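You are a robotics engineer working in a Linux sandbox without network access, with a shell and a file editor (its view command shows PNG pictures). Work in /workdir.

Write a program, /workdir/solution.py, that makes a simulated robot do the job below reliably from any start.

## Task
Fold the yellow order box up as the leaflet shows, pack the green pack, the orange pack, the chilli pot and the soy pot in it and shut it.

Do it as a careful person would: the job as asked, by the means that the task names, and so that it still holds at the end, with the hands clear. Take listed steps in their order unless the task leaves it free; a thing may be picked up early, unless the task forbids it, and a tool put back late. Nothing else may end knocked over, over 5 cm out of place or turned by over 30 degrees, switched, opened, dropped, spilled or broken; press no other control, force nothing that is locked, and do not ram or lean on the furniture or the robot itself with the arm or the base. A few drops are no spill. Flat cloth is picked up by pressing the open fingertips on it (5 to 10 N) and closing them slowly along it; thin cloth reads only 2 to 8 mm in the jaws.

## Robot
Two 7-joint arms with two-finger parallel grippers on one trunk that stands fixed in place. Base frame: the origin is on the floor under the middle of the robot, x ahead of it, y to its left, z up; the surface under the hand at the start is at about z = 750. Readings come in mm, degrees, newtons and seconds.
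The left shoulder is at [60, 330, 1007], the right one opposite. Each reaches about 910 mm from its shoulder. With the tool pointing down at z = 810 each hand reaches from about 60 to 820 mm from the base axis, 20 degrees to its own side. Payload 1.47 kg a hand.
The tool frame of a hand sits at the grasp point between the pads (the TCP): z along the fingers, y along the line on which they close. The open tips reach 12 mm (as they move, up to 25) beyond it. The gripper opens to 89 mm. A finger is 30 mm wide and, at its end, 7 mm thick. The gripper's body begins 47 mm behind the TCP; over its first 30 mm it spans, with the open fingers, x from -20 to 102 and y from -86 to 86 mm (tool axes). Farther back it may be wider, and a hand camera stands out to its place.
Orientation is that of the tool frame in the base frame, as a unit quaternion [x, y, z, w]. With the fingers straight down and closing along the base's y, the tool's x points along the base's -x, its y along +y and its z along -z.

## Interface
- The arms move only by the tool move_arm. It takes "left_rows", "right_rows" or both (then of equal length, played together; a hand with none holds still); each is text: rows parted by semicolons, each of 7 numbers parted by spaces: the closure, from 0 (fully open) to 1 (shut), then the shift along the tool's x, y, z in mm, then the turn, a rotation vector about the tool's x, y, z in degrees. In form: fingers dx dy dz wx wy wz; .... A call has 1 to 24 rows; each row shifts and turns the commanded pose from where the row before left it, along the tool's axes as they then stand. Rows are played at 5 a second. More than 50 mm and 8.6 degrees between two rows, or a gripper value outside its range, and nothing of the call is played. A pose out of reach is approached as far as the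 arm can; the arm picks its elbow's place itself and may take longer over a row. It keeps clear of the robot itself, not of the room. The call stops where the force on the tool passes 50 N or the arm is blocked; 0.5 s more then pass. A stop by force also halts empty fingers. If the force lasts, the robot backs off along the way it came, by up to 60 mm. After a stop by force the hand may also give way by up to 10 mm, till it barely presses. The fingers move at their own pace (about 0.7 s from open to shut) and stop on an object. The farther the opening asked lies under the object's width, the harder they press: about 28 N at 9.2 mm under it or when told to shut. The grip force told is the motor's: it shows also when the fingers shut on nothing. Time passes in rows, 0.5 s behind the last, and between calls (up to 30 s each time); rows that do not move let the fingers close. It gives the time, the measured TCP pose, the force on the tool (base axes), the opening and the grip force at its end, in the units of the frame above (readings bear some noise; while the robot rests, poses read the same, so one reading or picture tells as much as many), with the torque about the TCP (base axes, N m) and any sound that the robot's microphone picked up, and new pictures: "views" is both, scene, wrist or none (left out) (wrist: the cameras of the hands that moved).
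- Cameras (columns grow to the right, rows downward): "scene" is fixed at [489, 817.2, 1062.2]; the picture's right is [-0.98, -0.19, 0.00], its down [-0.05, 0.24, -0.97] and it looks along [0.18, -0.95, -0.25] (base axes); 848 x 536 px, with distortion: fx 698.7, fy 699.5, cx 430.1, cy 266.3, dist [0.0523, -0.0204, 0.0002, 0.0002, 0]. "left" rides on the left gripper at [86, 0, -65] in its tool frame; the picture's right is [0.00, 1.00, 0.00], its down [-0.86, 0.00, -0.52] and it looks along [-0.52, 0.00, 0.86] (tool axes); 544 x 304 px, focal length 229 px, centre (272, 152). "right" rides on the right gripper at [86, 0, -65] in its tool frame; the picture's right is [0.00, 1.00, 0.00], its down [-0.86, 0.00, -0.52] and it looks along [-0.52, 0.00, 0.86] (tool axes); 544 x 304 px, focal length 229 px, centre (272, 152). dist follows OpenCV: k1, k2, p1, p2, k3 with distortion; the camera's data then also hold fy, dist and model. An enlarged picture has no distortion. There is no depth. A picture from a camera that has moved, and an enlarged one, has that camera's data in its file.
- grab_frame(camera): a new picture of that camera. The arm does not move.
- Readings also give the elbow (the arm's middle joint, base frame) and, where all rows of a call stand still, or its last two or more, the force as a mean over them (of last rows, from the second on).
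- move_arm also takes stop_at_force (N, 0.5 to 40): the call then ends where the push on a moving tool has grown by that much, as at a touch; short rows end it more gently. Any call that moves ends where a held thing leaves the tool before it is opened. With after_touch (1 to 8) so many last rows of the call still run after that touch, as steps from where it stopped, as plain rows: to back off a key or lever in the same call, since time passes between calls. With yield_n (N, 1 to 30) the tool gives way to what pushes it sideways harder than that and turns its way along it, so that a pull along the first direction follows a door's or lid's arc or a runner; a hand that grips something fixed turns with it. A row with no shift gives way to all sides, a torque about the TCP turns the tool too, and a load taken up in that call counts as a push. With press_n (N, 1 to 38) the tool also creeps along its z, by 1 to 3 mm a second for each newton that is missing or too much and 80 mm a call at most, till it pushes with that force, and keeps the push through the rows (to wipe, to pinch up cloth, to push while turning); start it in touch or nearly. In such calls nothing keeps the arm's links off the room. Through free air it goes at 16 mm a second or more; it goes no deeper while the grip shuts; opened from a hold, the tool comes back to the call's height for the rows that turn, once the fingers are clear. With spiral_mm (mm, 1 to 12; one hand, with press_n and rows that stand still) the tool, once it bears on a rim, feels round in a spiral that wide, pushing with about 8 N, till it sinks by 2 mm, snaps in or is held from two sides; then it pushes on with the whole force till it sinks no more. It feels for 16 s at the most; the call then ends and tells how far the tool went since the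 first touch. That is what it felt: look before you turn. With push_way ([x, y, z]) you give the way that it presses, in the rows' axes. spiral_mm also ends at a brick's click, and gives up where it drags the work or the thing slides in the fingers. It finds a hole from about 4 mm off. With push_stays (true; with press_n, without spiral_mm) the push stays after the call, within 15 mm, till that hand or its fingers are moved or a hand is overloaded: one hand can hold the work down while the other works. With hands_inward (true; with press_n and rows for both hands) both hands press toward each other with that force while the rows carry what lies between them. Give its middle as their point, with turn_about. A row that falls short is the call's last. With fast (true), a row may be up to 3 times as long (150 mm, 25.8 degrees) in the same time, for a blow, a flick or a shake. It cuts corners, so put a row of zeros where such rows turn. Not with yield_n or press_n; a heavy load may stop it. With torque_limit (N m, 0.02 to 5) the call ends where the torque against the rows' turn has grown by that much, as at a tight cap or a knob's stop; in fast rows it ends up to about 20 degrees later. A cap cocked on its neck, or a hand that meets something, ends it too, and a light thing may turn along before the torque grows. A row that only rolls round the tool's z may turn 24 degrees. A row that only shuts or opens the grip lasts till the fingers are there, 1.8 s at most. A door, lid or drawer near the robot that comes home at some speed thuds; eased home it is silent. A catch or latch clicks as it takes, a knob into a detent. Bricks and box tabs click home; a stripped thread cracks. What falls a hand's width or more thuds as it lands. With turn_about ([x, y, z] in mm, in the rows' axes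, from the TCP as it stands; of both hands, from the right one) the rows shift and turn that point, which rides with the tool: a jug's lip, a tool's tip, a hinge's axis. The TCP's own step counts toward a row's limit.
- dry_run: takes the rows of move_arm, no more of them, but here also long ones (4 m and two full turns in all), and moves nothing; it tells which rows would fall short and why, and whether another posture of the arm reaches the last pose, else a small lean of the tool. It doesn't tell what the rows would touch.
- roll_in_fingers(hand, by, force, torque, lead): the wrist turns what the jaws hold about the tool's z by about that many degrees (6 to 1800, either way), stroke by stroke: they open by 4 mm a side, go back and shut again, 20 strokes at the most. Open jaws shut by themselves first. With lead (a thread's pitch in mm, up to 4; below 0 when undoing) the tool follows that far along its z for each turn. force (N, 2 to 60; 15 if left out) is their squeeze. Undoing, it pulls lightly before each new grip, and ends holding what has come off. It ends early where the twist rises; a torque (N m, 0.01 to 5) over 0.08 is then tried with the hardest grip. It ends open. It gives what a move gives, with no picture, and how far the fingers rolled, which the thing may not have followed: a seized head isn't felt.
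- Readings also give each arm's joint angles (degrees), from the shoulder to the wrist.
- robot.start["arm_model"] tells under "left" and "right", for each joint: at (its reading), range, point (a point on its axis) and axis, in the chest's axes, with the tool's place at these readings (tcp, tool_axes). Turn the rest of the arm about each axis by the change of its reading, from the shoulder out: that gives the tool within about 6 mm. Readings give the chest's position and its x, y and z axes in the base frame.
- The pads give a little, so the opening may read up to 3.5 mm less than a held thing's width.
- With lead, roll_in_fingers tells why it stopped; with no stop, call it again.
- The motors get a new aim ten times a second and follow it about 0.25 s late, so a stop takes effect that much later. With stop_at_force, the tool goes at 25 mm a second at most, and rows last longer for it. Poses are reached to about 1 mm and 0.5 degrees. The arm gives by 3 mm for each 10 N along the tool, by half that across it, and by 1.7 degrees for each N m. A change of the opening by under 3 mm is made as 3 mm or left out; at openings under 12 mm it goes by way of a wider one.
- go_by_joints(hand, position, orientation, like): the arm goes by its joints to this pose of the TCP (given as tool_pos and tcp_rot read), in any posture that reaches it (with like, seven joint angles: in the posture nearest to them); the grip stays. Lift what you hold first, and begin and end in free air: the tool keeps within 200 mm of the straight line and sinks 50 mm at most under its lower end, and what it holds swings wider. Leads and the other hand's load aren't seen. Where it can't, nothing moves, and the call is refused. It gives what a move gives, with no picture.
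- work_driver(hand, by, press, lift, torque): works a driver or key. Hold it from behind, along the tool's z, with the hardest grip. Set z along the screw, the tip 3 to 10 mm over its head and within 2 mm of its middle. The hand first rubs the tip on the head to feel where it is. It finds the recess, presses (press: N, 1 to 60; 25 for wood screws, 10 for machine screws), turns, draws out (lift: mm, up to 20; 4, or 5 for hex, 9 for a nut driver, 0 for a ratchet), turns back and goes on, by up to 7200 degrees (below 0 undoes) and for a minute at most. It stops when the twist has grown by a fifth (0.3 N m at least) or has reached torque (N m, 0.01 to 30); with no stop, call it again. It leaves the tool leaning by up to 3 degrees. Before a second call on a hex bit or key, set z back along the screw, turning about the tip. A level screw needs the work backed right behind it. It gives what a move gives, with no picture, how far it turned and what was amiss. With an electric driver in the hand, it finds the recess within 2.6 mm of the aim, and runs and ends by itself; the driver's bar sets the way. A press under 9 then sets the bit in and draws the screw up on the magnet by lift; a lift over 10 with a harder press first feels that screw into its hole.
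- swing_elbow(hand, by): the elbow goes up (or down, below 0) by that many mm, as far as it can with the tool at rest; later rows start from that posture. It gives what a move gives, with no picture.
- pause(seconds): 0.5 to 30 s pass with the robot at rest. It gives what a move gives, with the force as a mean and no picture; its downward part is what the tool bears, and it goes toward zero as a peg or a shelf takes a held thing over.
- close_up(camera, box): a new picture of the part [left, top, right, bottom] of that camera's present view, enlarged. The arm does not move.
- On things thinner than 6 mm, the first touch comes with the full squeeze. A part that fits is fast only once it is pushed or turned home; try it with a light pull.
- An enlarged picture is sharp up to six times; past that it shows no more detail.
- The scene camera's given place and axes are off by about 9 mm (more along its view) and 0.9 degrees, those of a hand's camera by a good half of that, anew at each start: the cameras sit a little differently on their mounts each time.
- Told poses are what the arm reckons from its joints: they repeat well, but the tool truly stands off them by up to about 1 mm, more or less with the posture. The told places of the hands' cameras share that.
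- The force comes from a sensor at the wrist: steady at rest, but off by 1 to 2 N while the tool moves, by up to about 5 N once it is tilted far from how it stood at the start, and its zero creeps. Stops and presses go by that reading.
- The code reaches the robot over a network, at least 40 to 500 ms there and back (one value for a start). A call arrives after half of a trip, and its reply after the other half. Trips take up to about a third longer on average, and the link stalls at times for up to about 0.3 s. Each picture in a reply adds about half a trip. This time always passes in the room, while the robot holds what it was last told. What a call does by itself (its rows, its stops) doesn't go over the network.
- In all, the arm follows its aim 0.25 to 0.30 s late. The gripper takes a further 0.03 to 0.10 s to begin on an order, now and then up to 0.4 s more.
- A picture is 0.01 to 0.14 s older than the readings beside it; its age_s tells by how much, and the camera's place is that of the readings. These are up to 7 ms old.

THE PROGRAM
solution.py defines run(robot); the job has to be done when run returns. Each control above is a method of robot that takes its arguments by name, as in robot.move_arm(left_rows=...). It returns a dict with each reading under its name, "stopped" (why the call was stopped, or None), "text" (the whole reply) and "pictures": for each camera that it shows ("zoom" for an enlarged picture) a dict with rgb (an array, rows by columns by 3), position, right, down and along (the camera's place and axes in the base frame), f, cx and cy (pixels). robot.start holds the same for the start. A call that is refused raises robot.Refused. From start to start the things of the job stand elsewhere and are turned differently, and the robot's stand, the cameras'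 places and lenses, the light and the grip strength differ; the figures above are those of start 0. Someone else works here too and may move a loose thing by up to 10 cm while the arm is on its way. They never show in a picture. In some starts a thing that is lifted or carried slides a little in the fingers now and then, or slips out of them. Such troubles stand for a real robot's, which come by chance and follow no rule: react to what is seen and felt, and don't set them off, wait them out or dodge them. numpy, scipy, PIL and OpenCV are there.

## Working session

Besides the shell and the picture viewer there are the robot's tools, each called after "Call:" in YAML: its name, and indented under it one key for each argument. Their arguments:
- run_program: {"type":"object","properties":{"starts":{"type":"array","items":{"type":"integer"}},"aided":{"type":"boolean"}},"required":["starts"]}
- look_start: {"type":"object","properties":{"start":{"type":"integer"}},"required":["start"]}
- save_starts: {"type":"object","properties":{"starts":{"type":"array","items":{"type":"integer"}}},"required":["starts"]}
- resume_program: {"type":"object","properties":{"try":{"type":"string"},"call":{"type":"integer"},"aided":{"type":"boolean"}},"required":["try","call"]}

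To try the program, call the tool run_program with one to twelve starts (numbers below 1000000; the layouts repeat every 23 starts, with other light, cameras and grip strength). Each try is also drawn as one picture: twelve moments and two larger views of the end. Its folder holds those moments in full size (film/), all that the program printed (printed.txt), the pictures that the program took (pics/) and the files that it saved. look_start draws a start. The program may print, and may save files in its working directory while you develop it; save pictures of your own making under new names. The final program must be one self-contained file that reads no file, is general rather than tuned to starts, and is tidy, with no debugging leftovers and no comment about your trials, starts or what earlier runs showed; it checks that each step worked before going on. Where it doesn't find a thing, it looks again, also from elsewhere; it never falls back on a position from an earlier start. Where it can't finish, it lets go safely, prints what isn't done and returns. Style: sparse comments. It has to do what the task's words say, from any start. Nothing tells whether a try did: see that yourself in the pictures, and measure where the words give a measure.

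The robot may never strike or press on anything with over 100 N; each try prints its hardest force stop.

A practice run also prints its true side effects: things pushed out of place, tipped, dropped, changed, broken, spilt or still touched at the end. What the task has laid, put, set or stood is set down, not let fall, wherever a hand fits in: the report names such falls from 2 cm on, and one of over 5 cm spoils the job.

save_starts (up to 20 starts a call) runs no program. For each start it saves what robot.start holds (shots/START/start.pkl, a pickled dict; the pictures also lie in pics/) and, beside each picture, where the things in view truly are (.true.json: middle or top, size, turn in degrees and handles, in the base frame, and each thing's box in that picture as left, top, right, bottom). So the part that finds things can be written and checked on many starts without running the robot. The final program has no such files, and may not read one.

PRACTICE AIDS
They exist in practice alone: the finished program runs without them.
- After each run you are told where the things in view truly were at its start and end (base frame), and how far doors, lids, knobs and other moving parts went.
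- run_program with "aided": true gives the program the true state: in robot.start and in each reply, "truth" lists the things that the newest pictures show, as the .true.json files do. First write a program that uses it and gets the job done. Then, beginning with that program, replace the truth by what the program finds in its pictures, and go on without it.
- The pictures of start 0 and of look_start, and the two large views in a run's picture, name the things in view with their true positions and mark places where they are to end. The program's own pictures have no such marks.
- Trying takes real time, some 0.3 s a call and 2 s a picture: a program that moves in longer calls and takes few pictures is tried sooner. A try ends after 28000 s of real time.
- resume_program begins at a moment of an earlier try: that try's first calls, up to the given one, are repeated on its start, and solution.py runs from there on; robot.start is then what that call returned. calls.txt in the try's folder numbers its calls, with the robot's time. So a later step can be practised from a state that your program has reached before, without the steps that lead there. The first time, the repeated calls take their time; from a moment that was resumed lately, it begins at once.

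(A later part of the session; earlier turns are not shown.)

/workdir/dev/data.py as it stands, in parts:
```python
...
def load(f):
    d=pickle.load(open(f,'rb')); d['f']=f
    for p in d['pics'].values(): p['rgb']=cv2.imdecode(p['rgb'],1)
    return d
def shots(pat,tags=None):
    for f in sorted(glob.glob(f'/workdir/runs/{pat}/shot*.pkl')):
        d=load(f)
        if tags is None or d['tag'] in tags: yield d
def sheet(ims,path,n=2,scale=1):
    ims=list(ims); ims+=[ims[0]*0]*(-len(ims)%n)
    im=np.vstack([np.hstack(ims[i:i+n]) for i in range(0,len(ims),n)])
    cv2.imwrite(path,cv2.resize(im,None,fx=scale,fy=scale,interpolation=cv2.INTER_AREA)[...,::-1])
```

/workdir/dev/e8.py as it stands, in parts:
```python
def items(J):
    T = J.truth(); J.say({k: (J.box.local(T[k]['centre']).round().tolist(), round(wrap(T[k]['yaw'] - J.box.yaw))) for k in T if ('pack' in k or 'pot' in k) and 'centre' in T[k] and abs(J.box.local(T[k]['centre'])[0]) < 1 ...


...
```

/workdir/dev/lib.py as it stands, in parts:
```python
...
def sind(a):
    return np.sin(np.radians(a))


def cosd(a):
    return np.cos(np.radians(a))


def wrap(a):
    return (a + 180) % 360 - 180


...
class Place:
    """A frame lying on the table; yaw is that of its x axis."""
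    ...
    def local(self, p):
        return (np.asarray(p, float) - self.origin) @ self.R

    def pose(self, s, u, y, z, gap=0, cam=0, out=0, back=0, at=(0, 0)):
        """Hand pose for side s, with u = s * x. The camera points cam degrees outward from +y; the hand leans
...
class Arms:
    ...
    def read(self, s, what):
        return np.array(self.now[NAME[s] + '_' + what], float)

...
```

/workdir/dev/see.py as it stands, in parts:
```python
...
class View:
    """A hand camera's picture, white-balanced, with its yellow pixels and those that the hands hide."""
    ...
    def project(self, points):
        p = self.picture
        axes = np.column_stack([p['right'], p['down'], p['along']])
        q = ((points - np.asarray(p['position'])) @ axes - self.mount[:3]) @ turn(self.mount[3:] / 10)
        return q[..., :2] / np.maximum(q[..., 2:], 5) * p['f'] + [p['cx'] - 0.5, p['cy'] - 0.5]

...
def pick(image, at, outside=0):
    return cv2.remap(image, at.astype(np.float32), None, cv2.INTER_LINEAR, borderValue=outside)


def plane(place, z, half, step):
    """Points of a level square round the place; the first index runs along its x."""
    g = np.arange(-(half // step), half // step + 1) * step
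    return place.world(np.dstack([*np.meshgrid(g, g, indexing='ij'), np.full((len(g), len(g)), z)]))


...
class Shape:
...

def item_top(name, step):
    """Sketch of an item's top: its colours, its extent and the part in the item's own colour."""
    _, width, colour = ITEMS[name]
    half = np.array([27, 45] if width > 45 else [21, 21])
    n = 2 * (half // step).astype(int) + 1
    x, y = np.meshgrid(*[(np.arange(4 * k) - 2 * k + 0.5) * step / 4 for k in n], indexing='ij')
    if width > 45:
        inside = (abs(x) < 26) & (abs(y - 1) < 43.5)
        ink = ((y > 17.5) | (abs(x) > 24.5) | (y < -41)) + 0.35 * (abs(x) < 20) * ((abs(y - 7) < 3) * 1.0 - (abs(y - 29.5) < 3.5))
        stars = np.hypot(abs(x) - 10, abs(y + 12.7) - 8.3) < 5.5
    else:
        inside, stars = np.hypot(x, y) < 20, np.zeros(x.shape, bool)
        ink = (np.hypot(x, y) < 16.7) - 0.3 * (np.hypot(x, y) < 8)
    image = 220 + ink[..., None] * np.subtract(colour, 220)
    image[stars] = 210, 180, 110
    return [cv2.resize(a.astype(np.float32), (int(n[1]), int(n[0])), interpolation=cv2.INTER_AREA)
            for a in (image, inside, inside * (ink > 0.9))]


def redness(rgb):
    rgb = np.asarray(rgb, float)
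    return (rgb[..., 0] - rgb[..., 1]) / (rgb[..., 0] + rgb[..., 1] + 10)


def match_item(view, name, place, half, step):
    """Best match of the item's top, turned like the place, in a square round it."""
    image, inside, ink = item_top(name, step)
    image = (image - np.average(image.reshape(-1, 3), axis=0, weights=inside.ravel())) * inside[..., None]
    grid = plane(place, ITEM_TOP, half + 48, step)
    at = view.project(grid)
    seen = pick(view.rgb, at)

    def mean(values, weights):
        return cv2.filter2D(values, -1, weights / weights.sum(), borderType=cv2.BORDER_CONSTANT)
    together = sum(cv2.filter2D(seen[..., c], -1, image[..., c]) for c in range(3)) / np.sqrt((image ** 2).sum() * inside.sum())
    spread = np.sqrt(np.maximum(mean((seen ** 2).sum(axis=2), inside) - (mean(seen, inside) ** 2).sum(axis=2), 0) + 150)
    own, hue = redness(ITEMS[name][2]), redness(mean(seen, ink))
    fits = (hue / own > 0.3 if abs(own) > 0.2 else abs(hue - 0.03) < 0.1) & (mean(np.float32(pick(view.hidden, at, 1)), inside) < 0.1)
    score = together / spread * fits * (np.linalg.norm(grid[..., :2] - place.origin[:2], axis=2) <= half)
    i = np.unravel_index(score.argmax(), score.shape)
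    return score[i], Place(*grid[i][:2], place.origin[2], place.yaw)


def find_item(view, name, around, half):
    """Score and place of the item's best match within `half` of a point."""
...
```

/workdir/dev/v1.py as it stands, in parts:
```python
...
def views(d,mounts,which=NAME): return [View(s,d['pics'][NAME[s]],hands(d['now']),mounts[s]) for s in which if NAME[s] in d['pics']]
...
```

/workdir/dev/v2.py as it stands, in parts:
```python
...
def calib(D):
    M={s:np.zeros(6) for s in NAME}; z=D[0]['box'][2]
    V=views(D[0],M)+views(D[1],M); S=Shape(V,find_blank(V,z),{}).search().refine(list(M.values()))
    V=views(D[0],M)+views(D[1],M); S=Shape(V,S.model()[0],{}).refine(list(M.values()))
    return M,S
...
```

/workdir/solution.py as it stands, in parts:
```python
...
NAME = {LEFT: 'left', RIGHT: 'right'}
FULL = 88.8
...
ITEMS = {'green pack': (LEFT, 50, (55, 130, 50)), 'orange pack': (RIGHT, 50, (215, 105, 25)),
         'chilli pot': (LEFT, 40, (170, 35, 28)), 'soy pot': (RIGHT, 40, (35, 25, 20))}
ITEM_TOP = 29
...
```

```bash
cd /workdir && ls dev tmp runs | head -120 && cat dev/data.py dev/v2.py dev/v3.py dev/v4.py dev/v5.py
```

```text
dev:
base.py
data.py
dbg.py
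e1.py
e2.py
e3.py
e4.py
e5.py
e6.py
e7.py
e8.py
e9.py
grip_ortho.py
job.py
kin.py
lib.py
old
ops.py
ops2.py
ortho.py
see.py
sim.py
state.py
t1.py
t2.py
t3.py
t4.py
t5.py
t6.py
t7.py
t8.py
v1.py
v2.py
v3.py
v4.py
v5.py

runs:
003_start7
004_start36
005_start36
006_start36
007_start36
008_start36
009_start36
010_start36
011_start36
012_start36
013_start36
014_start36
015_start36
016_start36
017_start36
018_start36
019_start36
020_start36
021_start36
022_start36
023_start36
024_start36
025_start36
026_start36
027_start36
028_start36
029_start36
030_start36
031_start36
032_start36
033_start0
033_start19
033_start9
034_start0
034_start19
034_start21
034_start9

tmp:
a.png
all.png
b.png
ik1.py
leaf.png
ortho.png
s1.pkl
s2.pkl
s3.pkl
import pickle,glob,cv2,numpy as np
def load(f):
    d=pickle.load(open(f,'rb')); d['f']=f
    for p in d['pics'].values(): p['rgb']=cv2.imdecode(p['rgb'],1)
    return d
def shots(pat,tags=None):
    for f in sorted(glob.glob(f'/workdir/runs/{pat}/shot*.pkl')):
        d=load(f)
        if tags is None or d['tag'] in tags: yield d
def sheet(ims,path,n=2,scale=1):
    ims=list(ims); ims+=[ims[0]*0]*(-len(ims)%n)
    im=np.vstack([np.hstack(ims[i:i+n]) for i in range(0,len(ims),n)])
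    cv2.imwrite(path,cv2.resize(im,None,fx=scale,fy=scale,interpolation=cv2.INTER_AREA)[...,::-1])
from v1 import *
B=lambda n:[(n,s) for s in NAME]
EARS=B('front ear')+B('back ear')
EXP={'flat':({},[]),'creased':({'back':22},['back']),'front':({'front':65},['front','back']),
 'back':({'back':95,**dict.fromkeys(B('back ear'),-25)},['front','back','lid']+B('back ear')),
 'ears':({'front':55,'back':85,**dict.fromkeys(EARS,80)},['front','back','lid']+EARS),
 'tray':(dict.fromkeys(['front','back']+EARS+B('outer')+B('top')+B('inner'),90),['back','lid','tuck']),
 'packed':({},['back','lid','tuck']),'flaps':({'tuck':75,**dict.fromkeys(B('wing'),100)},['back','lid','tuck']+B('wing')),'shut':({'lid':90,'tuck':90,**dict.fromkeys(B('wing'),92)},['lid'])}
def sh(k): return k if isinstance(k,str) else NAME[k[1]][0].upper()+{'front ear':'fe','back ear':'be'}.get(k[0],k[0])
def calib(D):
    M={s:np.zeros(6) for s in NAME}; z=D[0]['box'][2]
    V=views(D[0],M)+views(D[1],M); S=Shape(V,find_blank(V,z),{}).search().refine(list(M.values()))
    V=views(D[0],M)+views(D[1],M); S=Shape(V,S.model()[0],{}).refine(list(M.values()))
    return M,S
if __name__=='__main__':
  ims=[]
  for run in sorted(glob.glob('/workdir/runs/'+sys.argv[1])):
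    D=list(shots(run.split('/')[-1])); t0=time.time(); M,S=calib(D); box=S.model()[0]; T=D[0]['T0']['yellow order box']
    print(run[-11:],*[M[s].round(1) for s in NAME],'err',(box.origin[:2]-T['centre'][:2]).round(1),round(wrap(box.yaw-T['yaw']),1),'q %.2f rms %.2f t %.1f'%(S.quality,np.median(abs(S.left)),time.time()-t0))
    ang={}
    for d in D[2:]:
        if d['tag'] not in EXP or 'yellow order box' not in d['T']: continue
        e,free=EXP[d['tag']]; ang.update(e); V=views(d,M,[LEFT] if d['tag']=='front' else NAME); T=d['T']['yellow order box']; t0=time.time()
        box=Place(*d['box']) if d['tag']!='flat' else find_blank(V,d['box'][2])
        S=Shape(V,box,ang,free).search().refine(); box,ang=S.model()
        if d['tag']=='ears': ang.update({k:flap_angle(V,box,ang,k) for k in EARS})
        tr={**d['ang'],**{k:v['now'] for k,v in ((k.replace('yellow order box ', '').replace('left ', 'L').replace('right ', 'R').replace(' wall', '').replace(' flap', '').replace('lid wing', 'wing').replace('front ear', 'fe').replace('back ear', 'be'),v) for k,v in d['T'].items()) if 'now' in v}}
        if d['tag']!='flat' or len(sys.argv)>2: print('  ',d['tag'],Place(*T['centre'],T['yaw']).local(box.origin)[:2].round(1),round(wrap(box.yaw-T['yaw']),1),'q %.2f n %d'%(S.quality,len(S.left)),' '.join('%s %d/%d'%(sh(k),round(ang[k]),round(tr.get(sh(k),0))) for k in free),'t %.1f'%(time.time()-t0))
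        if d['tag'] not in('flat','creased','packed') and len(ims)<12: ims+=[draw(v,S.model(),2)[60:,250:850] for v in V][:2]
  sheet(ims,'/workdir/tmp/a.png',4,.75)
from v2 import *
acc={n:[] for n in ITEMS}
for r in ('034_start0','034_start9','034_start19','034_start21'):
    D=list(shots(r)); M,S=calib(D)
    for d in D:
        n=d['tag']
        if n in ITEMS and n in d['T']:
            T=d['T'][n]; v=views(d,M,[ITEMS[n][0]])[0]
            acc[n].append(pick(v.rgb,v.project(plane(Place(*T['centre'][:2],d['box'][2],T['yaw']),29,50,.25))))
ims=[np.clip(np.mean(a,0),0,255).astype(np.uint8) for a in acc.values()]
print([len(a) for a in acc.values()])
for im,n in zip(ims,acc):
    print(n,'x',im[::8,200-60 if 'pack' in n else 200,1][10:41].tolist()); print('   y',im[200+72 if 'pack' in n else 200,::8,2].tolist())
    print('  colours',im[200+72,200+150],im[200,200-150],im[200+40,200],im[200,200+48],im[200,200+72])
sheet(ims,'/workdir/tmp/a.png',4,1)
from v2 import *
import json
R={n:[] for n in ITEMS}
def test(v,T,tag,z=750):
    for n in ITEMS:
        if n not in T: continue
        sc,p=find_item(v,n,[550,0,z],520); e=np.linalg.norm(p.origin[:2]-T[n]['centre'][:2])
        c=v.project(np.array(T[n]['centre'])+[0,0,15]); vis=25<c[0]<520 and 25<c[1]<280 and not v.hidden[int(c[1])-12:int(c[1])+12,int(c[0])-12:int(c[0])+12].any()
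        R[n].append((tag,sc,e,wrap(p.yaw-T[n]['yaw']) if 'pack' in n else 0,vis))
for i in range(0,40,2):
    st=pickle.load(open(f'/workdir/shots/{i}/start.pkl','rb'))
    T={t['name']:t for g in glob.glob(f'/workdir/shots/{i}/pics/*.true.json') for t in (lambda x:x if isinstance(x,list) else x.get('things'))(json.load(open(g)))}
    for v in views({'pics':st['pictures'],'now':st},{s:np.zeros(6) for s in NAME}): test(v,T,'start')
for r in glob.glob('/workdir/runs/034*'):
    D=list(shots(r.split('/')[-1])); M,S=calib(D)
    for d in D:
        if d['tag']=='A':
            for v in views(d,M): test(v,d['T0'],'A')
        if d['tag'] in ITEMS: test(views(d,M,[ITEMS[d['tag']][0]])[0],{k:t for k,t in d['T'].items() if k==d['tag']},'close')
        if d['tag']=='packed':
            for v in views(d,M): test(v,d['T'],'packed',752)
for n,L in R.items():
  for tag in ('start','A','close','packed'):
    l=[x for x in L if x[0]==tag]; hit=[x for x in l if x[2]<20]
    print(n,tag,len(hit),'/',len(l),'hit sc',np.percentile([x[1] for x in hit],[0,20,50]).round(2) if hit else '','err',np.max([x[2] for x in hit]+[0]).round(1),np.max([abs(x[3]) for x in hit]+[0]).round(1),'false',np.round(sorted([x[1] for x in l if x[2]>=20])[-3:],2),'missed vis',sum(x[4] for x in l if x[2]>=20))
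from v2 import *
ims=[]
for r in sorted(glob.glob('/workdir/runs/034*')):
    D=list(shots(r.split('/')[-1])); M,S=calib(D)
    for d in D:
        if d['tag'] in('A','green pack','packed'):
            for n in ('green pack','orange pack'):
              if d['tag']=='green pack' and n[0]=='o': continue
              v=views(d,M,[ITEMS[n][0]])[0]; T=d['T0'][n]
              sc,p=find_item(v,n,[550,0,750],520); e=np.linalg.norm(p.origin[:2]-T['centre'][:2])
              if e>10:
                im=draw(v); cv2.circle(im,np.int32(v.project(p.origin+[0,0,29])),9,(255,0,0)); cv2.putText(im,'%s %s %.2f'%(d['tag'],n,sc),(5,15),0,.5,(255,255,0)); ims.append(im)
sheet(ims,'/workdir/tmp/a.png',4,.8)
```

```bash
cd /workdir && ls runs/034_start0 && cat runs/034_start0/log.txt | sed 's/ | err.*J / J /; s/ tilt 0//' | cut -c1-200
```

```text
calls.txt
film
film.png
log.txt
pics
printed.txt
shot01.pkl
shot02.pkl
shot03.pkl
shot04.pkl
shot05.pkl
shot06.pkl
shot07.pkl
shot08.pkl
shot09.pkl
shot10.pkl
shot11.pkl
shot12.pkl
shot13.pkl
shot14.pkl
shot15.pkl
shot16.pkl
shot17.pkl
shot18.pkl
shot19.pkl
shot20.pkl
shot21.pkl
shot22.pkl
solution.py
states.txt
8 felt [ 614.  -117.1  751.6] [0.  0.2 1.2]:  | box [1 0 0] 0 J 0,0,71,97 10,-8,45,6 Ry -276 z 1280 1207 t 25
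19 FLAT:  | box [1 0 0] 0 J 1,0,71,98 0,0,69,80 Ry -322 z 1280 1210 t 47
26 felt [380.8 150.3 740. ] [-0.9 -0.5 -0.8]:  | box [0 0 0] 0 J 2,0,23,29 1,0,69,80 Ry -321 z 1293 1294 t 77
31 felt [381.1 -75.  741.2] [-1.1  0.1  0.2]:  | box [0 0 0] 0 J 11,-9,36,57 1,0,69,80 Ry -321 z 1244 1294 t 89
33 edge [396.3 150.  749.6] -89.9:  | box [0 0 0] 0 J 12,-9,35,58 1,0,69,80 Ry -321 z 1247 1294 t 91
41 gripped 50.1 18.2:  | box [0 0 0] 0 J -4,2,34,-10 1,0,69,80 Ry -322 z 1273 1294 t 110
52 gripped 50.1 17.7:  | box [0 0 0] 0 J -6,1,42,-17 -1,1,40,-22 Ry -334 z 1285 1247 t 132
60 gripped 39.2 3.4:  | box [0 0 0] 0 J -6,1,42,-17 -2,1,48,-1 Ry -340 z 1285 1205 t 147
66 FLAT:  | box [0 0 0] 0 J 4,-1,71,98 -8,0,69,80 Ry -325 z 1282 1222 t 159
73 dragged:  | box [-69 104   0] -3 rF[ 2 -2  7] J 4,-1,71,98 7,-6,38,20 Ry -264 z 1282 1203 t 178
STOP 74 stopped in row 3 (right hand): the held thing left the tool; the comma
79 FLAT:  | box [-71 105   0] -3 J 4,-1,71,98 -6,0,69,80 Ry -319 z 1282 1242 t 188
86 dragged:  | box [-40  26   0] -91 rF[3 0 8] J 4,-1,71,98 -12,7,29,107 Ry -253 z 1282 1144 t 206
STOP 87 stopped in row 3 (right hand): the held thing left the tool; the comma
92 FLAT:  | box [-43  25   0] -91 J 2,0,70,93 -19,0,69,85 Ry -314 z 1293 1273 t 214
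97 dragged:  | box [-5 14  0] -10 rF[1 1 6] J 2,0,70,93 -12,7,31,-71 Ry -257 z 1293 1263 t 229
STOP 98 stopped in row 3 (right hand): the held thing left the tool; the comma
103 FLAT:  | box [-5 11  0] -10 J 2,0,68,93 -8,0,68,90 Ry -329 z 1303 1273 t 240
113 lifted: back=61 front=5 | box [ 0 32 51] -1 tilt 61 lF[ 1 -1  0] rF[ 1 -4 15] J 34,-62,26,4 -1,1,43,26 Ry -227 z 1271 1213 t 268
STOP 116 stopped in row 4 (right hand): the held thing left the tool; the comma
124 CREASED:  | box [-1  2  0] -1 J 0,0,68,92 -7,0,67,90 Ry -326 z 1284 1232 t 291
133 front pushed: front=134 back=23 | box [-1  4  0] 0 lF[0 0 3] rF[ 1 -1 13] J 30,-95,30,36 -1,1,36,28 Ry -243 z 1273 1246 t 319
138 FRONT: front=70 | box [-1  4  0] 0 rF[ 1 -1 13] J 1,0,68,92 -1,1,36,28 Ry -239 z 1302 1246 t 330
STOP 139 stopped in row 3 (right hand): the held thing left the tool; the comma
147 under lid:  | box [ 1 -2  0] 0 rF[ 0 -5 19] J 32,67,38,-54 -10,44,35,62 Ry -294 z 1123 1252 t 351
155 back pressed 20: Lbe=-74 back=164 Louter=3 Rbe=-76 | box [5 9 0] -3 lF[-8 -5 39] rF[ 3 -2 16] J 21,11,63,19 -10,45,35,61 Ry -291 z 1197 1273 t 367
STOP 158 stopped in row 4 (right hand): the held thing left the tool; the comma
164 BACK: Rbe=-40 lid=10 Lbe=-38 | box [4 6 0] -2 J 17,0,68,92 -7,0,68,90 Ry -322 z 1142 1289 t 386
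171 ear pushed: Lbe=157 front=52 Louter=1 back=84 | box [-7  5  0] 3 rF[ 1  0 12] J 37,107,13,-14 2,27,25,96 Ry -326 z 1197 1264 t 409
STOP 174 stopped in row 9 (right hand): the held thing left the tool; the comma
176 ear pushed: Lfe=164 front=54 Lbe=82 | box [ 9 11  0] -1 rF[ 4  3 11] J 36,66,30,27 2,28,24,95 Ry -259 z 1277 1264 t 421
STOP 178 stopped in row 3 (right hand): the held thing left the tool; the comma
187 ear pushed: Rbe=154 Lfe=86 front=51 | box [8 5 0] -2 lF[-1 -1 14] J 31,0,24,117 14,108,23,-10 Ry -336 z 1251 1206 t 449
191 ear pushed: Rfe=159 Rbe=81 back=82 | box [8 5 0] -2 lF[-1 -1 14] J 31,0,24,117 13,71,36,22 Ry -326 z 1251 1285 t 459
STOP 193 stopped in row 4 (left hand): the held thing left the tool; the comman
200 EARS: Rfe=83 | box [7 3 0] -1 J 34,0,68,92 18,0,68,88 Ry -323 z 1256 1297 t 474
207 gripped: front=57 back=91 | box [1 0 0] 0 rF[ 1 -1  3] J 40,15,75,-4 5,145,28,-30 Ry -316 z 1154 1290 t 495
211 under: front=44 | box [ 1 -2 43] 0 tilt 15 J 53,38,35,-36 4,134,35,-18 Ry -309 z 1245 1301 t 503
214 up: Linner=5 front=57 Ltop=5 Lfe=88 Louter=87 Lbe=89 | box [ 1 -1  0] 0 rF[1 0 3] J 41,-31,18,54 6,145,28,-30 Ry -287 z 1300 1291 t 509
218 150: Ltop=103 Linner=57 Lfe=90 Louter=90 front=90 | box [ 0 -1  0] 0 lF[0 1 2] J 35,-68,22,89 6,75,33,49 Ry -292 z 1272 1283 t 518
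223 pressed 11: Linner=104 Ltop=74 | box [0 0 0] 0 lF[-1 -4 17] J 29,-113,29,131 6,75,33,49 Ry -290 z 1263 1283 t 526
SOUND 224 ['heard: click, click'] ['stopped', 'text', 'clock', 'chest position', 'chest axes', 'heard', 'truth', 'pictures']
226 latched 2 after 1: Ltop=94 Linner=86 | box [0 0 0] 0 J 33,-66,21,87 6,74,33,49 Ry -291 z 1262 1282 t 534
233 under: Router=2 | box [-2  0 63] 0 tilt 1 lF[-3  0  0] rF[4 1 0] J 42,-41,23,65 -9,64,55,-54 Ry -341 z 1274 1269 t 550
236 up: Rinner=5 Rtop=6 Router=87 | box [1 0 0] 0 lF[0 1 1] J 32,-66,21,86 1,-33,17,54 Ry -320 z 1274 1304 t 556
239 150: Rtop=103 Rinner=56 Router=90 Rfe=90 Rbe=90 | box [1 0 0] 0 lF[-2 -2  5] rF[1 1 3] J 32,-66,21,86 0,-57,13,82 Ry -296 z 1274 1285 t 564
243 pressed 13: Rinner=96 Rtop=77 | box [2 0 0] 0 lF[3 2 0] rF[ 0 -5 18] J 32,-66,20,87 -7,-116,20,143 Ry -264 z 1274 1275 t 570
SOUND 244 ['heard: click, click'] 
246 latched 2 after 1: Rtop=92 Rinner=87 | box [1 0 0] 0 J 32,-66,20,86 -4,-56,12,81 Ry -283 z 1275 1273 t 578
253 TRAY: lid=6 | box [1 1 0] -1 J 19,0,68,93 -15,0,68,88 Ry -359 z 1298 1300 t 593
260 gripped 50.1 18.4:  | box [0 0 0] 0 J 6,-8,58,-8 -15,0,68,88 Ry -322 z 1244 1300 t 607
263 carried True: back=89 | box [0 0 0] 0 J 29,-38,31,-116 -15,0,68,88 Ry -322 z 1266 1300 t 619
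273 gripped 50.1 18.1:  | box [0 0 0] 0 J 21,0,25,-171 -23,4,55,-27 Ry -301 z 1275 1245 t 641
276 carried True:  | box [0 0 0] 0 J 21,0,25,-171 -10,-18,23,-127 Ry -256 z 1304 1280 t 652
290 gripped 39.2 4.0:  | box [0 0 0] 0 J 0,-17,60,-58 -25,-19,27,-156 Ry -368 z 1186 1261 t 685
293 carried True:  | box [0 0 0] 0 J 16,-30,32,-120 -25,-19,27,-156 Ry -368 z 1253 1302 t 696
302 gripped 39.2 4.0:  | box [0 0 0] 0 J 5,-4,26,-167 -39,16,60,-76 Ry -225 z 1263 1159 t 717
305 carried True:  | box [0 0 0] 0 J 5,-4,26,-167 -45,6,25,-139 Ry -199 z 1305 1271 t 728
319 PACKED:  | box [0 0 0] 0 {'g': [-45, 2, 16], 'o': [45, 2, 16], 'c': [0, 27, 16], 's': [0, -21, 16]} J 13,0,68,93 -7,0,68,87 Ry -459 z 1299 1249 t 765
328 wing pinched 6.7 27.5: Lwing=172 lid=1 | box [1 1 0] 0 lF[ 1 -1  1] rF[0 3 3] J 23,63,54,53 5,-1,63,-56 Ry -267 z 1176 1263 t 798
338 wing pinched 7.3 27.4: Rwing=172 tuck=72 | box [2 0 0] 0 J 23,63,54,54 -3,72,61,48 Ry -351 z 1250 1205 t 831
346 FLAPS: Rwing=96 Lwing=104 lid=9 | box [3 2 0] 0 J 23,0,69,94 3,0,68,88 Ry -341 z 1261 1277 t 847
351 tuck in: tuck=114 lid=55 | box [-1 -2  0] 0 lF[1 1 1] rF[-1 -1  4] J 23,0,69,94 19,-6,50,-47 Ry -278 z 1298 1270 t 862
353 lid 89: lid=87 tuck=93 | box [-1 -7  0] -1 rF[-1  1  3] J 23,0,69,94 19,-7,42,-44 Ry -274 z 1298 1276 t 867
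361 SHUT: lid=91 back=91 tuck=88 | box [-1 -7  0] -1 lF[1 0 1] J 23,0,69,94 8,0,68,87 Ry -318 z 1298 1276 t 886
```

View /workdir/start0/pics/000_scene.png

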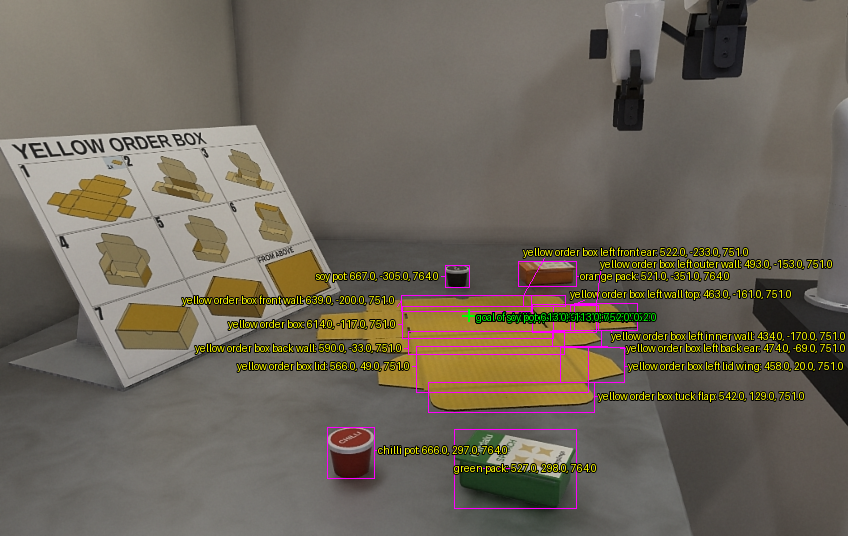

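```bash
cd /workdir/dev && cat v1.py && python3 - <<'E'
import re
s=open('see.py').read()
old=s[s.index("    own, hue = redness(ITEMS[name][2])"):s.index("    score = together / spread * fits")]
new='''    own, hue = redness(ITEMS[name][2]), redness(mean(seen, ink))
    fits = hue / own > (0.08 if own < 0 else 0.3) if abs(own) > 0.2 else abs(hue - 0.03) < 0.1
    fits &= (mean(np.float32(pick(view.hidden, at, 1)), inside) < 0.1) & (mean(pick(view.yellow, at), ink) < 0.3)
'''
open('see.py','w').write(s.replace(old,new))
E
time python3 v4.py
```

```text
import sys,time; sys.path.insert(0,'/workdir/dev')
from data import *
for f in ('lib','see'): exec(open(f'/workdir/dev/{f}.py').read())
def hands(n):
    A=Arms.__new__(Arms); A.now=n; return {s:A.measured(s) for s in NAME}
def views(d,mounts,which=NAME): return [View(s,d['pics'][NAME[s]],hands(d['now']),mounts[s]) for s in which if NAME[s] in d['pics']]
def draw(v,model=None,k=1):
    im=np.clip(v.rgb,0,255).astype(np.uint8); im[v.hidden>0]=im[v.hidden>0]//2+np.uint8([0,0,90])
    im=cv2.resize(im,None,fx=k,fy=k,interpolation=cv2.INTER_CUBIC)
    if model:
        for c in panel_corners(*model): cv2.polylines(im,[np.int32(((v.project(c)+.5)*k-.5)*8)],True,(255,0,0),1,cv2.LINE_AA,3)
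    return im
if __name__=='__main__':
  ims=[]
  for i in range(40):
    st=pickle.load(open(f'/workdir/shots/{i}/start.pkl','rb')); import json
    T={t['name']:t for g in glob.glob(f'/workdir/shots/{i}/pics/*.true.json') for t in (lambda x:x if isinstance(x,list) else x.get('things'))(json.load(open(g)))}['yellow order box']
    M={s:np.zeros(6) for s in NAME}; t0=time.time()
    V=views({'pics':st['pictures'],'now':st},M); b=find_blank(V,750); t1=time.time(); S=Shape(V,b,{}).search().refine(); c=S.model()[0]
    print(i,(b.origin[:2]-T['centre'][:2]).round(),round(wrap(b.yaw-T['yaw'])),(c.origin[:2]-T['centre'][:2]).round(),round(wrap(c.yaw-T['yaw']),1),'q %.2f n %d t %.1f %.1f'%(S.quality,len(S.left),t1-t0,time.time()-t1), end=' | ' if i%2==0 else '\n')
    if i<4: ims+=[draw(v,S.model()) for v in V]
  sheet(ims,'/workdir/tmp/a.png',4,.8)
green pack start 20 / 40 hit sc [0.83 0.85 0.88] err 12.6 3.0 false [0.76 0.81 0.88] missed vis 2
green pack A 4 / 8 hit sc [0.75 0.77 0.83] err 12.4 90.5 false [0.  0.  0.7] missed vis 0
green pack close 7 / 8 hit sc [0.69 0.79 0.85] err 15.0 0.5 false [0.71] missed vis 0
green pack packed 4 / 4 hit sc [0.7  0.78 0.83] err 13.2 3.5 false [] missed vis 0
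orange pack start 22 / 40 hit sc [0.76 0.84 0.86] err 10.9 1.5 false [0.72 0.72 0.85] missed vis 1
orange pack A 4 / 8 hit sc [0.83 0.84 0.86] err 3.1 1.5 false [0.55 0.56 0.73] missed vis 0
orange pack close 4 / 5 hit sc [0.47 0.69 0.83] err 11.9 1.0 false [0.65] missed vis 1
orange pack packed 3 / 4 hit sc [0.76 0.77 0.79] err 2.3 0.5 false [0.71] missed vis 1
chilli pot start 19 / 40 hit sc [0.34 0.79 0.82] err 14.4 0 false [0.61 0.63 0.8 ] missed vis 1
chilli pot A 2 / 8 hit sc [0.83 0.84 0.85] err 4.2 0 false [0.25 0.39 0.63] missed vis 0
chilli pot close 4 / 4 hit sc [0.71 0.79 0.85] err 2.2 0 false [] missed vis 0
chilli pot packed 4 / 4 hit sc [0.66 0.76 0.82] err 2.2 0 false [] missed vis 0
soy pot start 21 / 40 hit sc [0.78 0.8  0.83] err 17.0 0 false [0.67 0.77 0.86] missed vis 2
soy pot A 4 / 8 hit sc [0.79 0.84 0.88] err 2.8 0 false [0.45 0.5  0.51] missed vis 0
soy pot close 4 / 4 hit sc [0.72 0.78 0.82] err 1.0 0 false [] missed vis 0
soy pot packed 4 / 4 hit sc [0.8  0.81 0.82] err 2.0 0 false [] missed vis 0
real	4m41.260s
user	4m43.743s
sys	0m4.363s
```

```bash
cd /workdir/dev && cat > v6.py <<'E'
from v2 import *
import os
def cache():
    if os.path.exists('/workdir/tmp/items.pkl'): return pickle.load(open('/workdir/tmp/items.pkl','rb'))
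    L=[]
    for r in sorted(glob.glob('/workdir/runs/034*')):
        D=list(shots(r.split('/')[-1])); M,S=calib(D)
        for d in D:
            if d['tag'] in ('A','packed') or d['tag'] in ITEMS: L.append((r[-7:],d,M))
    pickle.dump(L,open('/workdir/tmp/items.pkl','wb')); return L
if __name__=='__main__':
  ims=[]
  for r,d,M in cache():
    for n in ('green pack','orange pack'):
        if d['tag'] not in ('A','packed',n): continue
        v=views(d,M,[ITEMS[n][0]])[0]; T=d['T0'][n]; z=d['box'][2]+2*(d['tag']=='packed')
        sc,p=find_item(v,n,[*T['centre'][:2],z],60); e=np.linalg.norm(p.origin[:2]-T['centre'][:2])
        im=np.clip(pick(v.rgb,v.project(plane(Place(*T['centre'][:2],z,T['yaw']),29,70,.7))),0,255).astype(np.uint8)
        cv2.putText(im,'%s %.2f e%.0f a%.0f'%(d['tag'][:2],sc,e,wrap(p.yaw-T['yaw'])),(2,12),0,.45,(255,0,255)); ims.append(im)
  sheet(ims,'/workdir/tmp/a.png',7,1)
E
time python3 v6.py
```

```text
real	0m15.247s
user	0m16.985s
sys	0m0.252s
```

View /workdir/tmp/a.png

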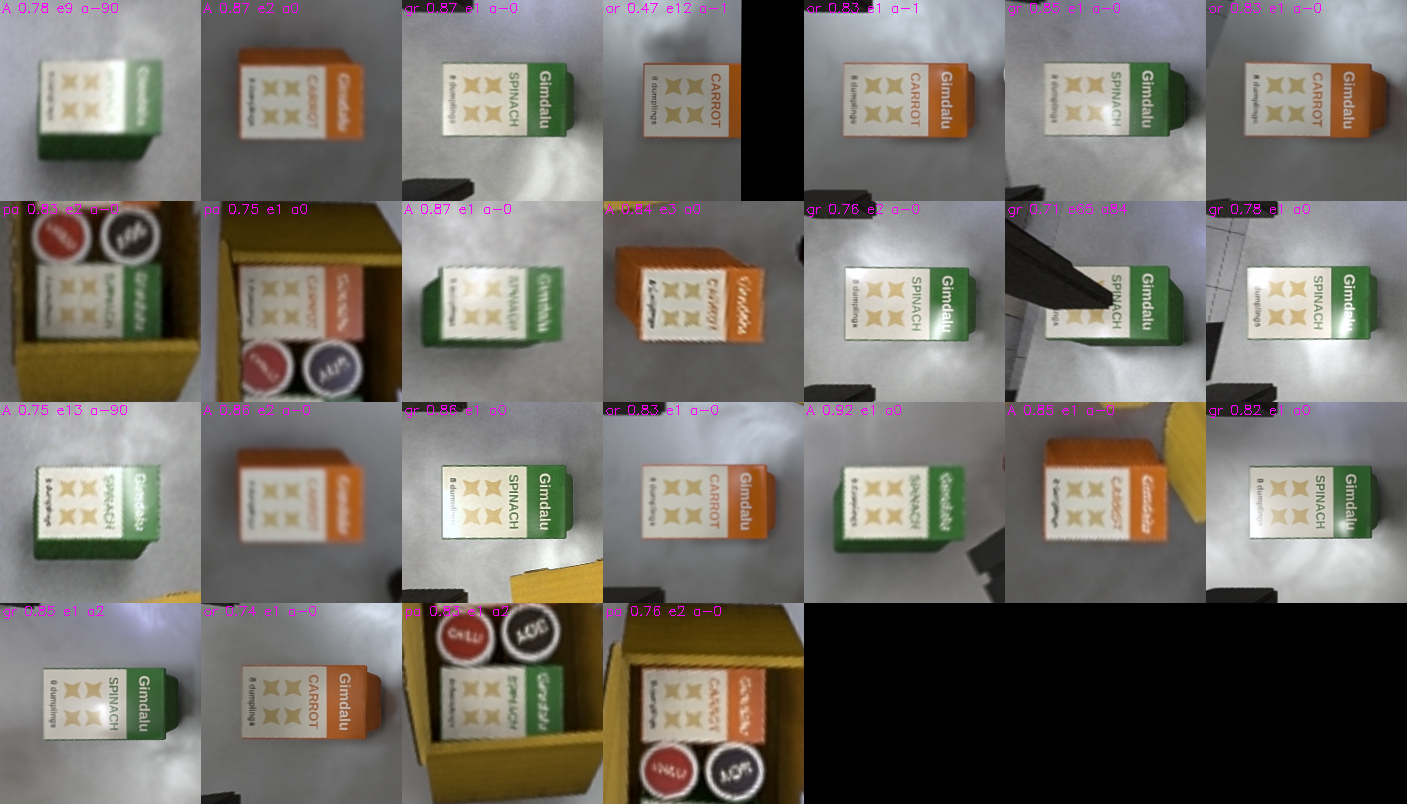

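```bash
cd /workdir/dev && python3 - <<'E'
s=open('see.py').read()
i=s.index("def item_top(")
new='''def item_sketch(name, step, foot):
    """An item as seen in the plane of its top, where its foot appears shifted by `foot`:
    its colours, its extent and the part of its top that has its own colour."""
    _, width, colour = ITEMS[name]
    n = 2 * ((np.array([27, 45] if width > 45 else [21, 21]) + np.abs(foot)) // step).astype(int) + 1
    x, y = np.meshgrid(*[(np.arange(3 * k) - 1.5 * k + 0.5) * step / 3 for k in n], indexing='ij')

    def outline(t):
        u, v = x - t * foot[0], y - t * foot[1]
        return (abs(u) < 26 - 3 * t) & (abs(v - 1) < 43.5 - 3 * t) if width > 45 else np.hypot(u, v) < 20 - 6 * t
    top, whole = outline(0), np.any([outline(t) for t in np.linspace(0, 1, 5)], axis=0)
    if width > 45:
        ink = ((y > 17.5) | (abs(x) > 24.5) | (y < -41)) + 0.35 * (abs(x) < 20) * ((abs(y - 7) < 3) * 1.0 - (abs(y - 29.5) < 3.5))
    else:
        ink = (np.hypot(x, y) < 16.7) - 0.3 * (np.hypot(x, y) < 8)
    image = 220 + ink[..., None] * np.subtract(colour, 220)
    image[(np.hypot(abs(x) - 10, abs(y + 12.7) - 8.3) < 5.5) & (width > 45)] = 210, 180, 110
    image[~top] = np.multiply(colour, 0.6)
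    return [cv2.resize(a.astype(np.float32), (int(n[1]), int(n[0])), interpolation=cv2.INTER_AREA)
            for a in (image, whole, top * (ink > 0.9))]


def redness(rgb):
    rgb = np.asarray(rgb, float)
    return (rgb[..., 0] - rgb[..., 1]) / (rgb[..., 0] + rgb[..., 1] + 10)


def match_item(view, name, place, half, step):
    """Best match of the item, turned like the place, in a square round it."""
    def mean(values, weights):
        return cv2.filter2D(values, -1, weights / weights.sum(), borderType=cv2.BORDER_CONSTANT)

    def damp_glare(rgb):
        return rgb - GLARE * rgb.mean(axis=2, keepdims=True)
    eye = place.local(view.picture['position'])
    image, whole, ink = item_sketch(name, step, eye[:2] * ITEM_TOP / eye[2] * (half < 30))
    image = damp_glare(image)
    image = (image - np.average(image.reshape(-1, 3), axis=0, weights=whole.ravel())) * whole[..., None]
    grid = plane(place, ITEM_TOP, half + step * max(whole.shape) / 2, step)
    at = view.project(grid)
    rgb = pick(view.rgb, at)
    seen = damp_glare(rgb)
    together = sum(cv2.filter2D(seen[..., c], -1, image[..., c]) for c in range(3)) / np.sqrt((image ** 2).sum() * whole.sum())
    spread = np.sqrt(np.maximum(mean((seen ** 2).sum(axis=2), whole) - (mean(seen, whole) ** 2).sum(axis=2), 0) + 40)
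    own, hue = redness(ITEMS[name][2]), redness(mean(rgb, ink))
    fits = hue / own > (0.08 if own < 0 else 0.3) if abs(own) > 0.2 else abs(hue - 0.03) < 0.1
    fits &= (mean(np.float32(pick(view.hidden, at, 1)), whole) < 0.1) & (mean(pick(view.yellow, at), ink) < 0.3)
    score = together / spread * fits * (np.linalg.norm(grid[..., :2] - place.origin[:2], axis=2) <= half)
    i = np.unravel_index(score.argmax(), score.shape)
    return score[i], Place(*grid[i][:2], place.origin[2], place.yaw)


def find_item(view, name, around, half):
    """Score and place of the item's best match within `half` of a point."""
    def best(origin, yaws, half, step):
        return max((match_item(view, name, Place(*origin, yaw), half, step) for yaw in yaws), key=lambda match: match[0])
    pack = ITEMS[name][1] > 45
    _, place = best(around, range(0, 360, 20) if pack else [0], half, 4 if pack else 2.5)
    _, place = best(place.origin, range(0, 360, 10) if pack else [0], 24, 2)
    return best(place.origin, place.yaw + np.arange(-6, 7, 2) if pack else [0], 4, 1)
GLARE = 0.6
'''
open('see.py','w').write(s[:i]+new)
E
cat > v7.py <<'E'
from v6 import *
import json
GLARE=float(sys.argv[1])
import v1; v1.GLARE=GLARE
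R={n:[] for n in ITEMS}
def test(v,T,tag,z=750):
    for n in ITEMS:
        if n not in T: continue
        sc,p=find_item(v,n,[550,0,z],520); e=np.linalg.norm(p.origin[:2]-T[n]['centre'][:2])
        c=v.project(np.array(T[n]['centre'])+[0,0,15]); vis=25<c[0]<520 and 25<c[1]<280 and not v.hidden[int(c[1])-12:int(c[1])+12,int(c[0])-12:int(c[0])+12].any()
        R[n].append((tag,sc,e,wrap(p.yaw-T[n]['yaw']) if 'pack' in n else 0,vis))
t0=time.time()
for i in range(0,40,4):
    st=pickle.load(open(f'/workdir/shots/{i}/start.pkl','rb'))
    T={t['name']:t for g in glob.glob(f'/workdir/shots/{i}/pics/*.true.json') for t in (lambda x:x if isinstance(x,list) else x.get('things'))(json.load(open(g)))}
    for v in views({'pics':st['pictures'],'now':st},{s:np.zeros(6) for s in NAME}): test(v,T,'start')
for r,d,M in cache():
        if d['tag']=='A':
            for v in views(d,M): test(v,d['T0'],'A')
        if d['tag'] in ITEMS: test(views(d,M,[ITEMS[d['tag']][0]])[0],{k:t for k,t in d['T'].items() if k==d['tag']},'close')
        if d['tag']=='packed':
            for v in views(d,M): test(v,d['T'],'packed',752)
for n,L in R.items():
  for tag in ('start','A','close','packed'):
    l=[x for x in L if x[0]==tag]; hit=[x for x in l if x[2]<(30 if tag=='start' else 8)]
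    print(n[:6],tag,len(hit),'/',len(l),'hit',np.percentile([x[1] for x in hit],[0,20,50]).round(2) if hit else '','err',np.max([x[2] for x in hit]+[0]).round(1),np.max([abs(x[3]) for x in hit]+[0]).round(1),'false',np.round(sorted([x[1] for x in l if x not in hit])[-3:],2),'mv',sum(x[4] for x in l if x not in hit))
print(time.time()-t0)
E
export OMP_NUM_THREADS=1; (python3 v7.py 0.6 > ../tmp/o1.txt &  python3 v7.py 0.8 > ../tmp/o2.txt; wait); cat ../tmp/o1.txt ../tmp/o2.txt
```

```text
green  start 12 / 20 hit [0.83 0.86 0.86] err 12.8 1.0 false [0.   0.   0.29] mv 0
green  A 4 / 8 hit [0.78 0.8  0.83] err 1.8 1.0 false [0.   0.   0.33] mv 0
green  close 7 / 8 hit [0.78 0.8  0.82] err 1.4 1.0 false [0.57] mv 0
green  packed 4 / 4 hit [0.54 0.59 0.64] err 2.9 2.0 false [] mv 0
orange start 10 / 20 hit [0.8  0.84 0.84] err 10.0 1.0 false [0.45 0.47 0.48] mv 0
orange A 4 / 8 hit [0.85 0.85 0.85] err 3.4 1.0 false [0.34 0.4  0.41] mv 0
orange close 4 / 5 hit [0.76 0.79 0.81] err 0.9 2.0 false [0.49] mv 1
orange packed 4 / 4 hit [0.67 0.68 0.74] err 2.5 2.0 false [] mv 0
chilli start 13 / 20 hit [0.02 0.58 0.74] err 21.0 0 false [0.33 0.34 0.36] mv 0
chilli A 2 / 8 hit [0.72 0.73 0.75] err 2.8 0 false [0.34 0.35 0.37] mv 0
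chilli close 4 / 4 hit [0.68 0.72 0.78] err 2.9 0 false [] mv 0
chilli packed 4 / 4 hit [0.3  0.33 0.39] err 1.6 0 false [] mv 0
soy po start 9 / 20 hit [0.66 0.72 0.75] err 16.3 0 false [0.28 0.3  0.32] mv 0
soy po A 4 / 8 hit [0.71 0.73 0.74] err 3.5 0 false [0.19 0.2  0.24] mv 0
soy po close 4 / 4 hit [0.7  0.7  0.72] err 1.1 0 false [] mv 0
soy po packed 4 / 4 hit [0.35 0.4  0.44] err 1.8 0 false [] mv 0
148.78513646125793
green  start 12 / 20 hit [0.76 0.77 0.8 ] err 12.8 1.0 false [0.   0.   0.19] mv 0
green  A 4 / 8 hit [0.72 0.72 0.75] err 2.7 1.0 false [0.   0.   0.27] mv 0
green  close 7 / 8 hit [0.74 0.75 0.76] err 1.4 1.0 false [0.48] mv 0
green  packed 4 / 4 hit [0.36 0.43 0.48] err 2.9 1.0 false [] mv 0
orange start 8 / 20 hit [0.78 0.8  0.82] err 10.0 1.0 false [0.57 0.59 0.67] mv 2
orange A 3 / 8 hit [0.79 0.8  0.8 ] err 3.4 1.0 false [0.45 0.45 0.59] mv 1
orange close 4 / 5 hit [0.74 0.76 0.78] err 0.9 1.0 false [0.48] mv 1
orange packed 4 / 4 hit [0.64 0.64 0.7 ] err 3.3 2.0 false [] mv 0
chilli start 13 / 20 hit [0.24 0.6  0.7 ] err 26.9 0 false [0.41 0.41 0.42] mv 0
chilli A 2 / 8 hit [0.67 0.69 0.71] err 4.2 0 false [0.34 0.39 0.4 ] mv 0
chilli close 4 / 4 hit [0.65 0.69 0.76] err 2.9 0 false [] mv 0
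chilli packed 4 / 4 hit [0.44 0.48 0.53] err 1.6 0 false [] mv 0
soy po start 10 / 20 hit [0.08 0.67 0.71] err 17.0 0 false [0.22 0.22 0.25] mv 0
soy po A 4 / 8 hit [0.68 0.69 0.71] err 3.5 0 false [0.11 0.11 0.2 ] mv 0
soy po close 4 / 4 hit [0.66 0.67 0.69] err 1.1 0 false [] mv 0
soy po packed 4 / 4 hit [0.22 0.27 0.34] err 1.8 0 false [] mv 0
151.66462087631226
```

```bash
cd /workdir/dev && cat > v8.py <<'E'
from v1 import *
import json
TT=[]
for i in range(23):
    TT.append({t['name']:t for g in glob.glob(f'/workdir/shots/{i}/pics/*.true.json') for t in (lambda x:x if isinstance(x,list) else x.get('things'))(json.load(open(g)))})
for n in ['yellow order box',*ITEMS]:
    P=np.array([T[n]['centre'] for T in TT if n in T]); print(n,len(P),P.min(0),P.max(0))
print({k for T in TT for k in T if 'yellow' not in k})
def fake(s,pose):
    R=pose.R; return dict(rgb=np.zeros((304,544,3),np.uint8),position=pose.tcp+R@[86,0,-65],right=R@[0,1,0],down=R@[-.857,0,-.515],along=R@[-.515,0,.857],f=229,cx=272,cy=152)
def seen(st):
    out=[]
    for T in TT:
        x0,y0,_=T['yellow order box']['centre']; stand=Place(np.clip(x0,380,540),np.clip(y0,-80,80),750,-90)
        H={s:stand.pose(s,st[1],st[2],240,FULL,st[0]) for s in NAME}; V=[View(s,fake(s,H[s]),H,np.ones(6)*1e-6) for s in NAME]
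        for n in ITEMS:
            if n not in T: continue
            r=45 if 'pack' in n else 22; c=np.array([*T[n]['centre'][:2],779]); ring=c+np.array([[r*cosd(a)*k,r*sind(a)*k,0] for a in range(0,360,30) for k in (.5,1)])
            out.append(any(pick(v.hidden,v.project(ring)[None],1).max()==0 and np.linalg.norm(v.picture['position']-c)<650 for v in V))
    return np.array(out)
sv=seen((75,200,20)); print('survey',sv.mean())
for st in [(-160,200,-60),(-160,130,-60),(-140,170,-60),(-120,200,-30),(-100,200,0),(-100,200,60),(-90,180,30),(-135,220,-40),(-150,240,-60),(-60,200,80)]:
    a=seen(st); print(st,a.mean().round(2),(a|sv).mean().round(2))
E
python3 v8.py
```

```text
yellow order box 23 [ 375. -196.  751.] [620. 115. 751.]
green pack 23 [367. 162. 764.] [603. 393. 764.]
orange pack 23 [ 400. -455.  764.] [ 612. -202.  764.]
chilli pot 23 [490. 186. 764.] [718. 396. 764.]
soy pot 23 [ 499. -458.  764.] [ 729. -221.  764.]
{'orange pack', 'green pack', 'soy pot', 'chilli pot'}
survey 0.22826086956521738
(-160, 200, -60) 0.97 0.97
(-160, 130, -60) 0.79 0.79
(-140, 170, -60) 0.99 0.99
(-120, 200, -30) 0.98 0.98
(-100, 200, 0) 0.96 0.96
(-100, 200, 60) 1.0 1.0
(-90, 180, 30) 0.97 0.97
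(-135, 220, -40) 1.0 1.0
(-150, 240, -60) 1.0 1.0
(-60, 200, 80) 1.0 1.0
```

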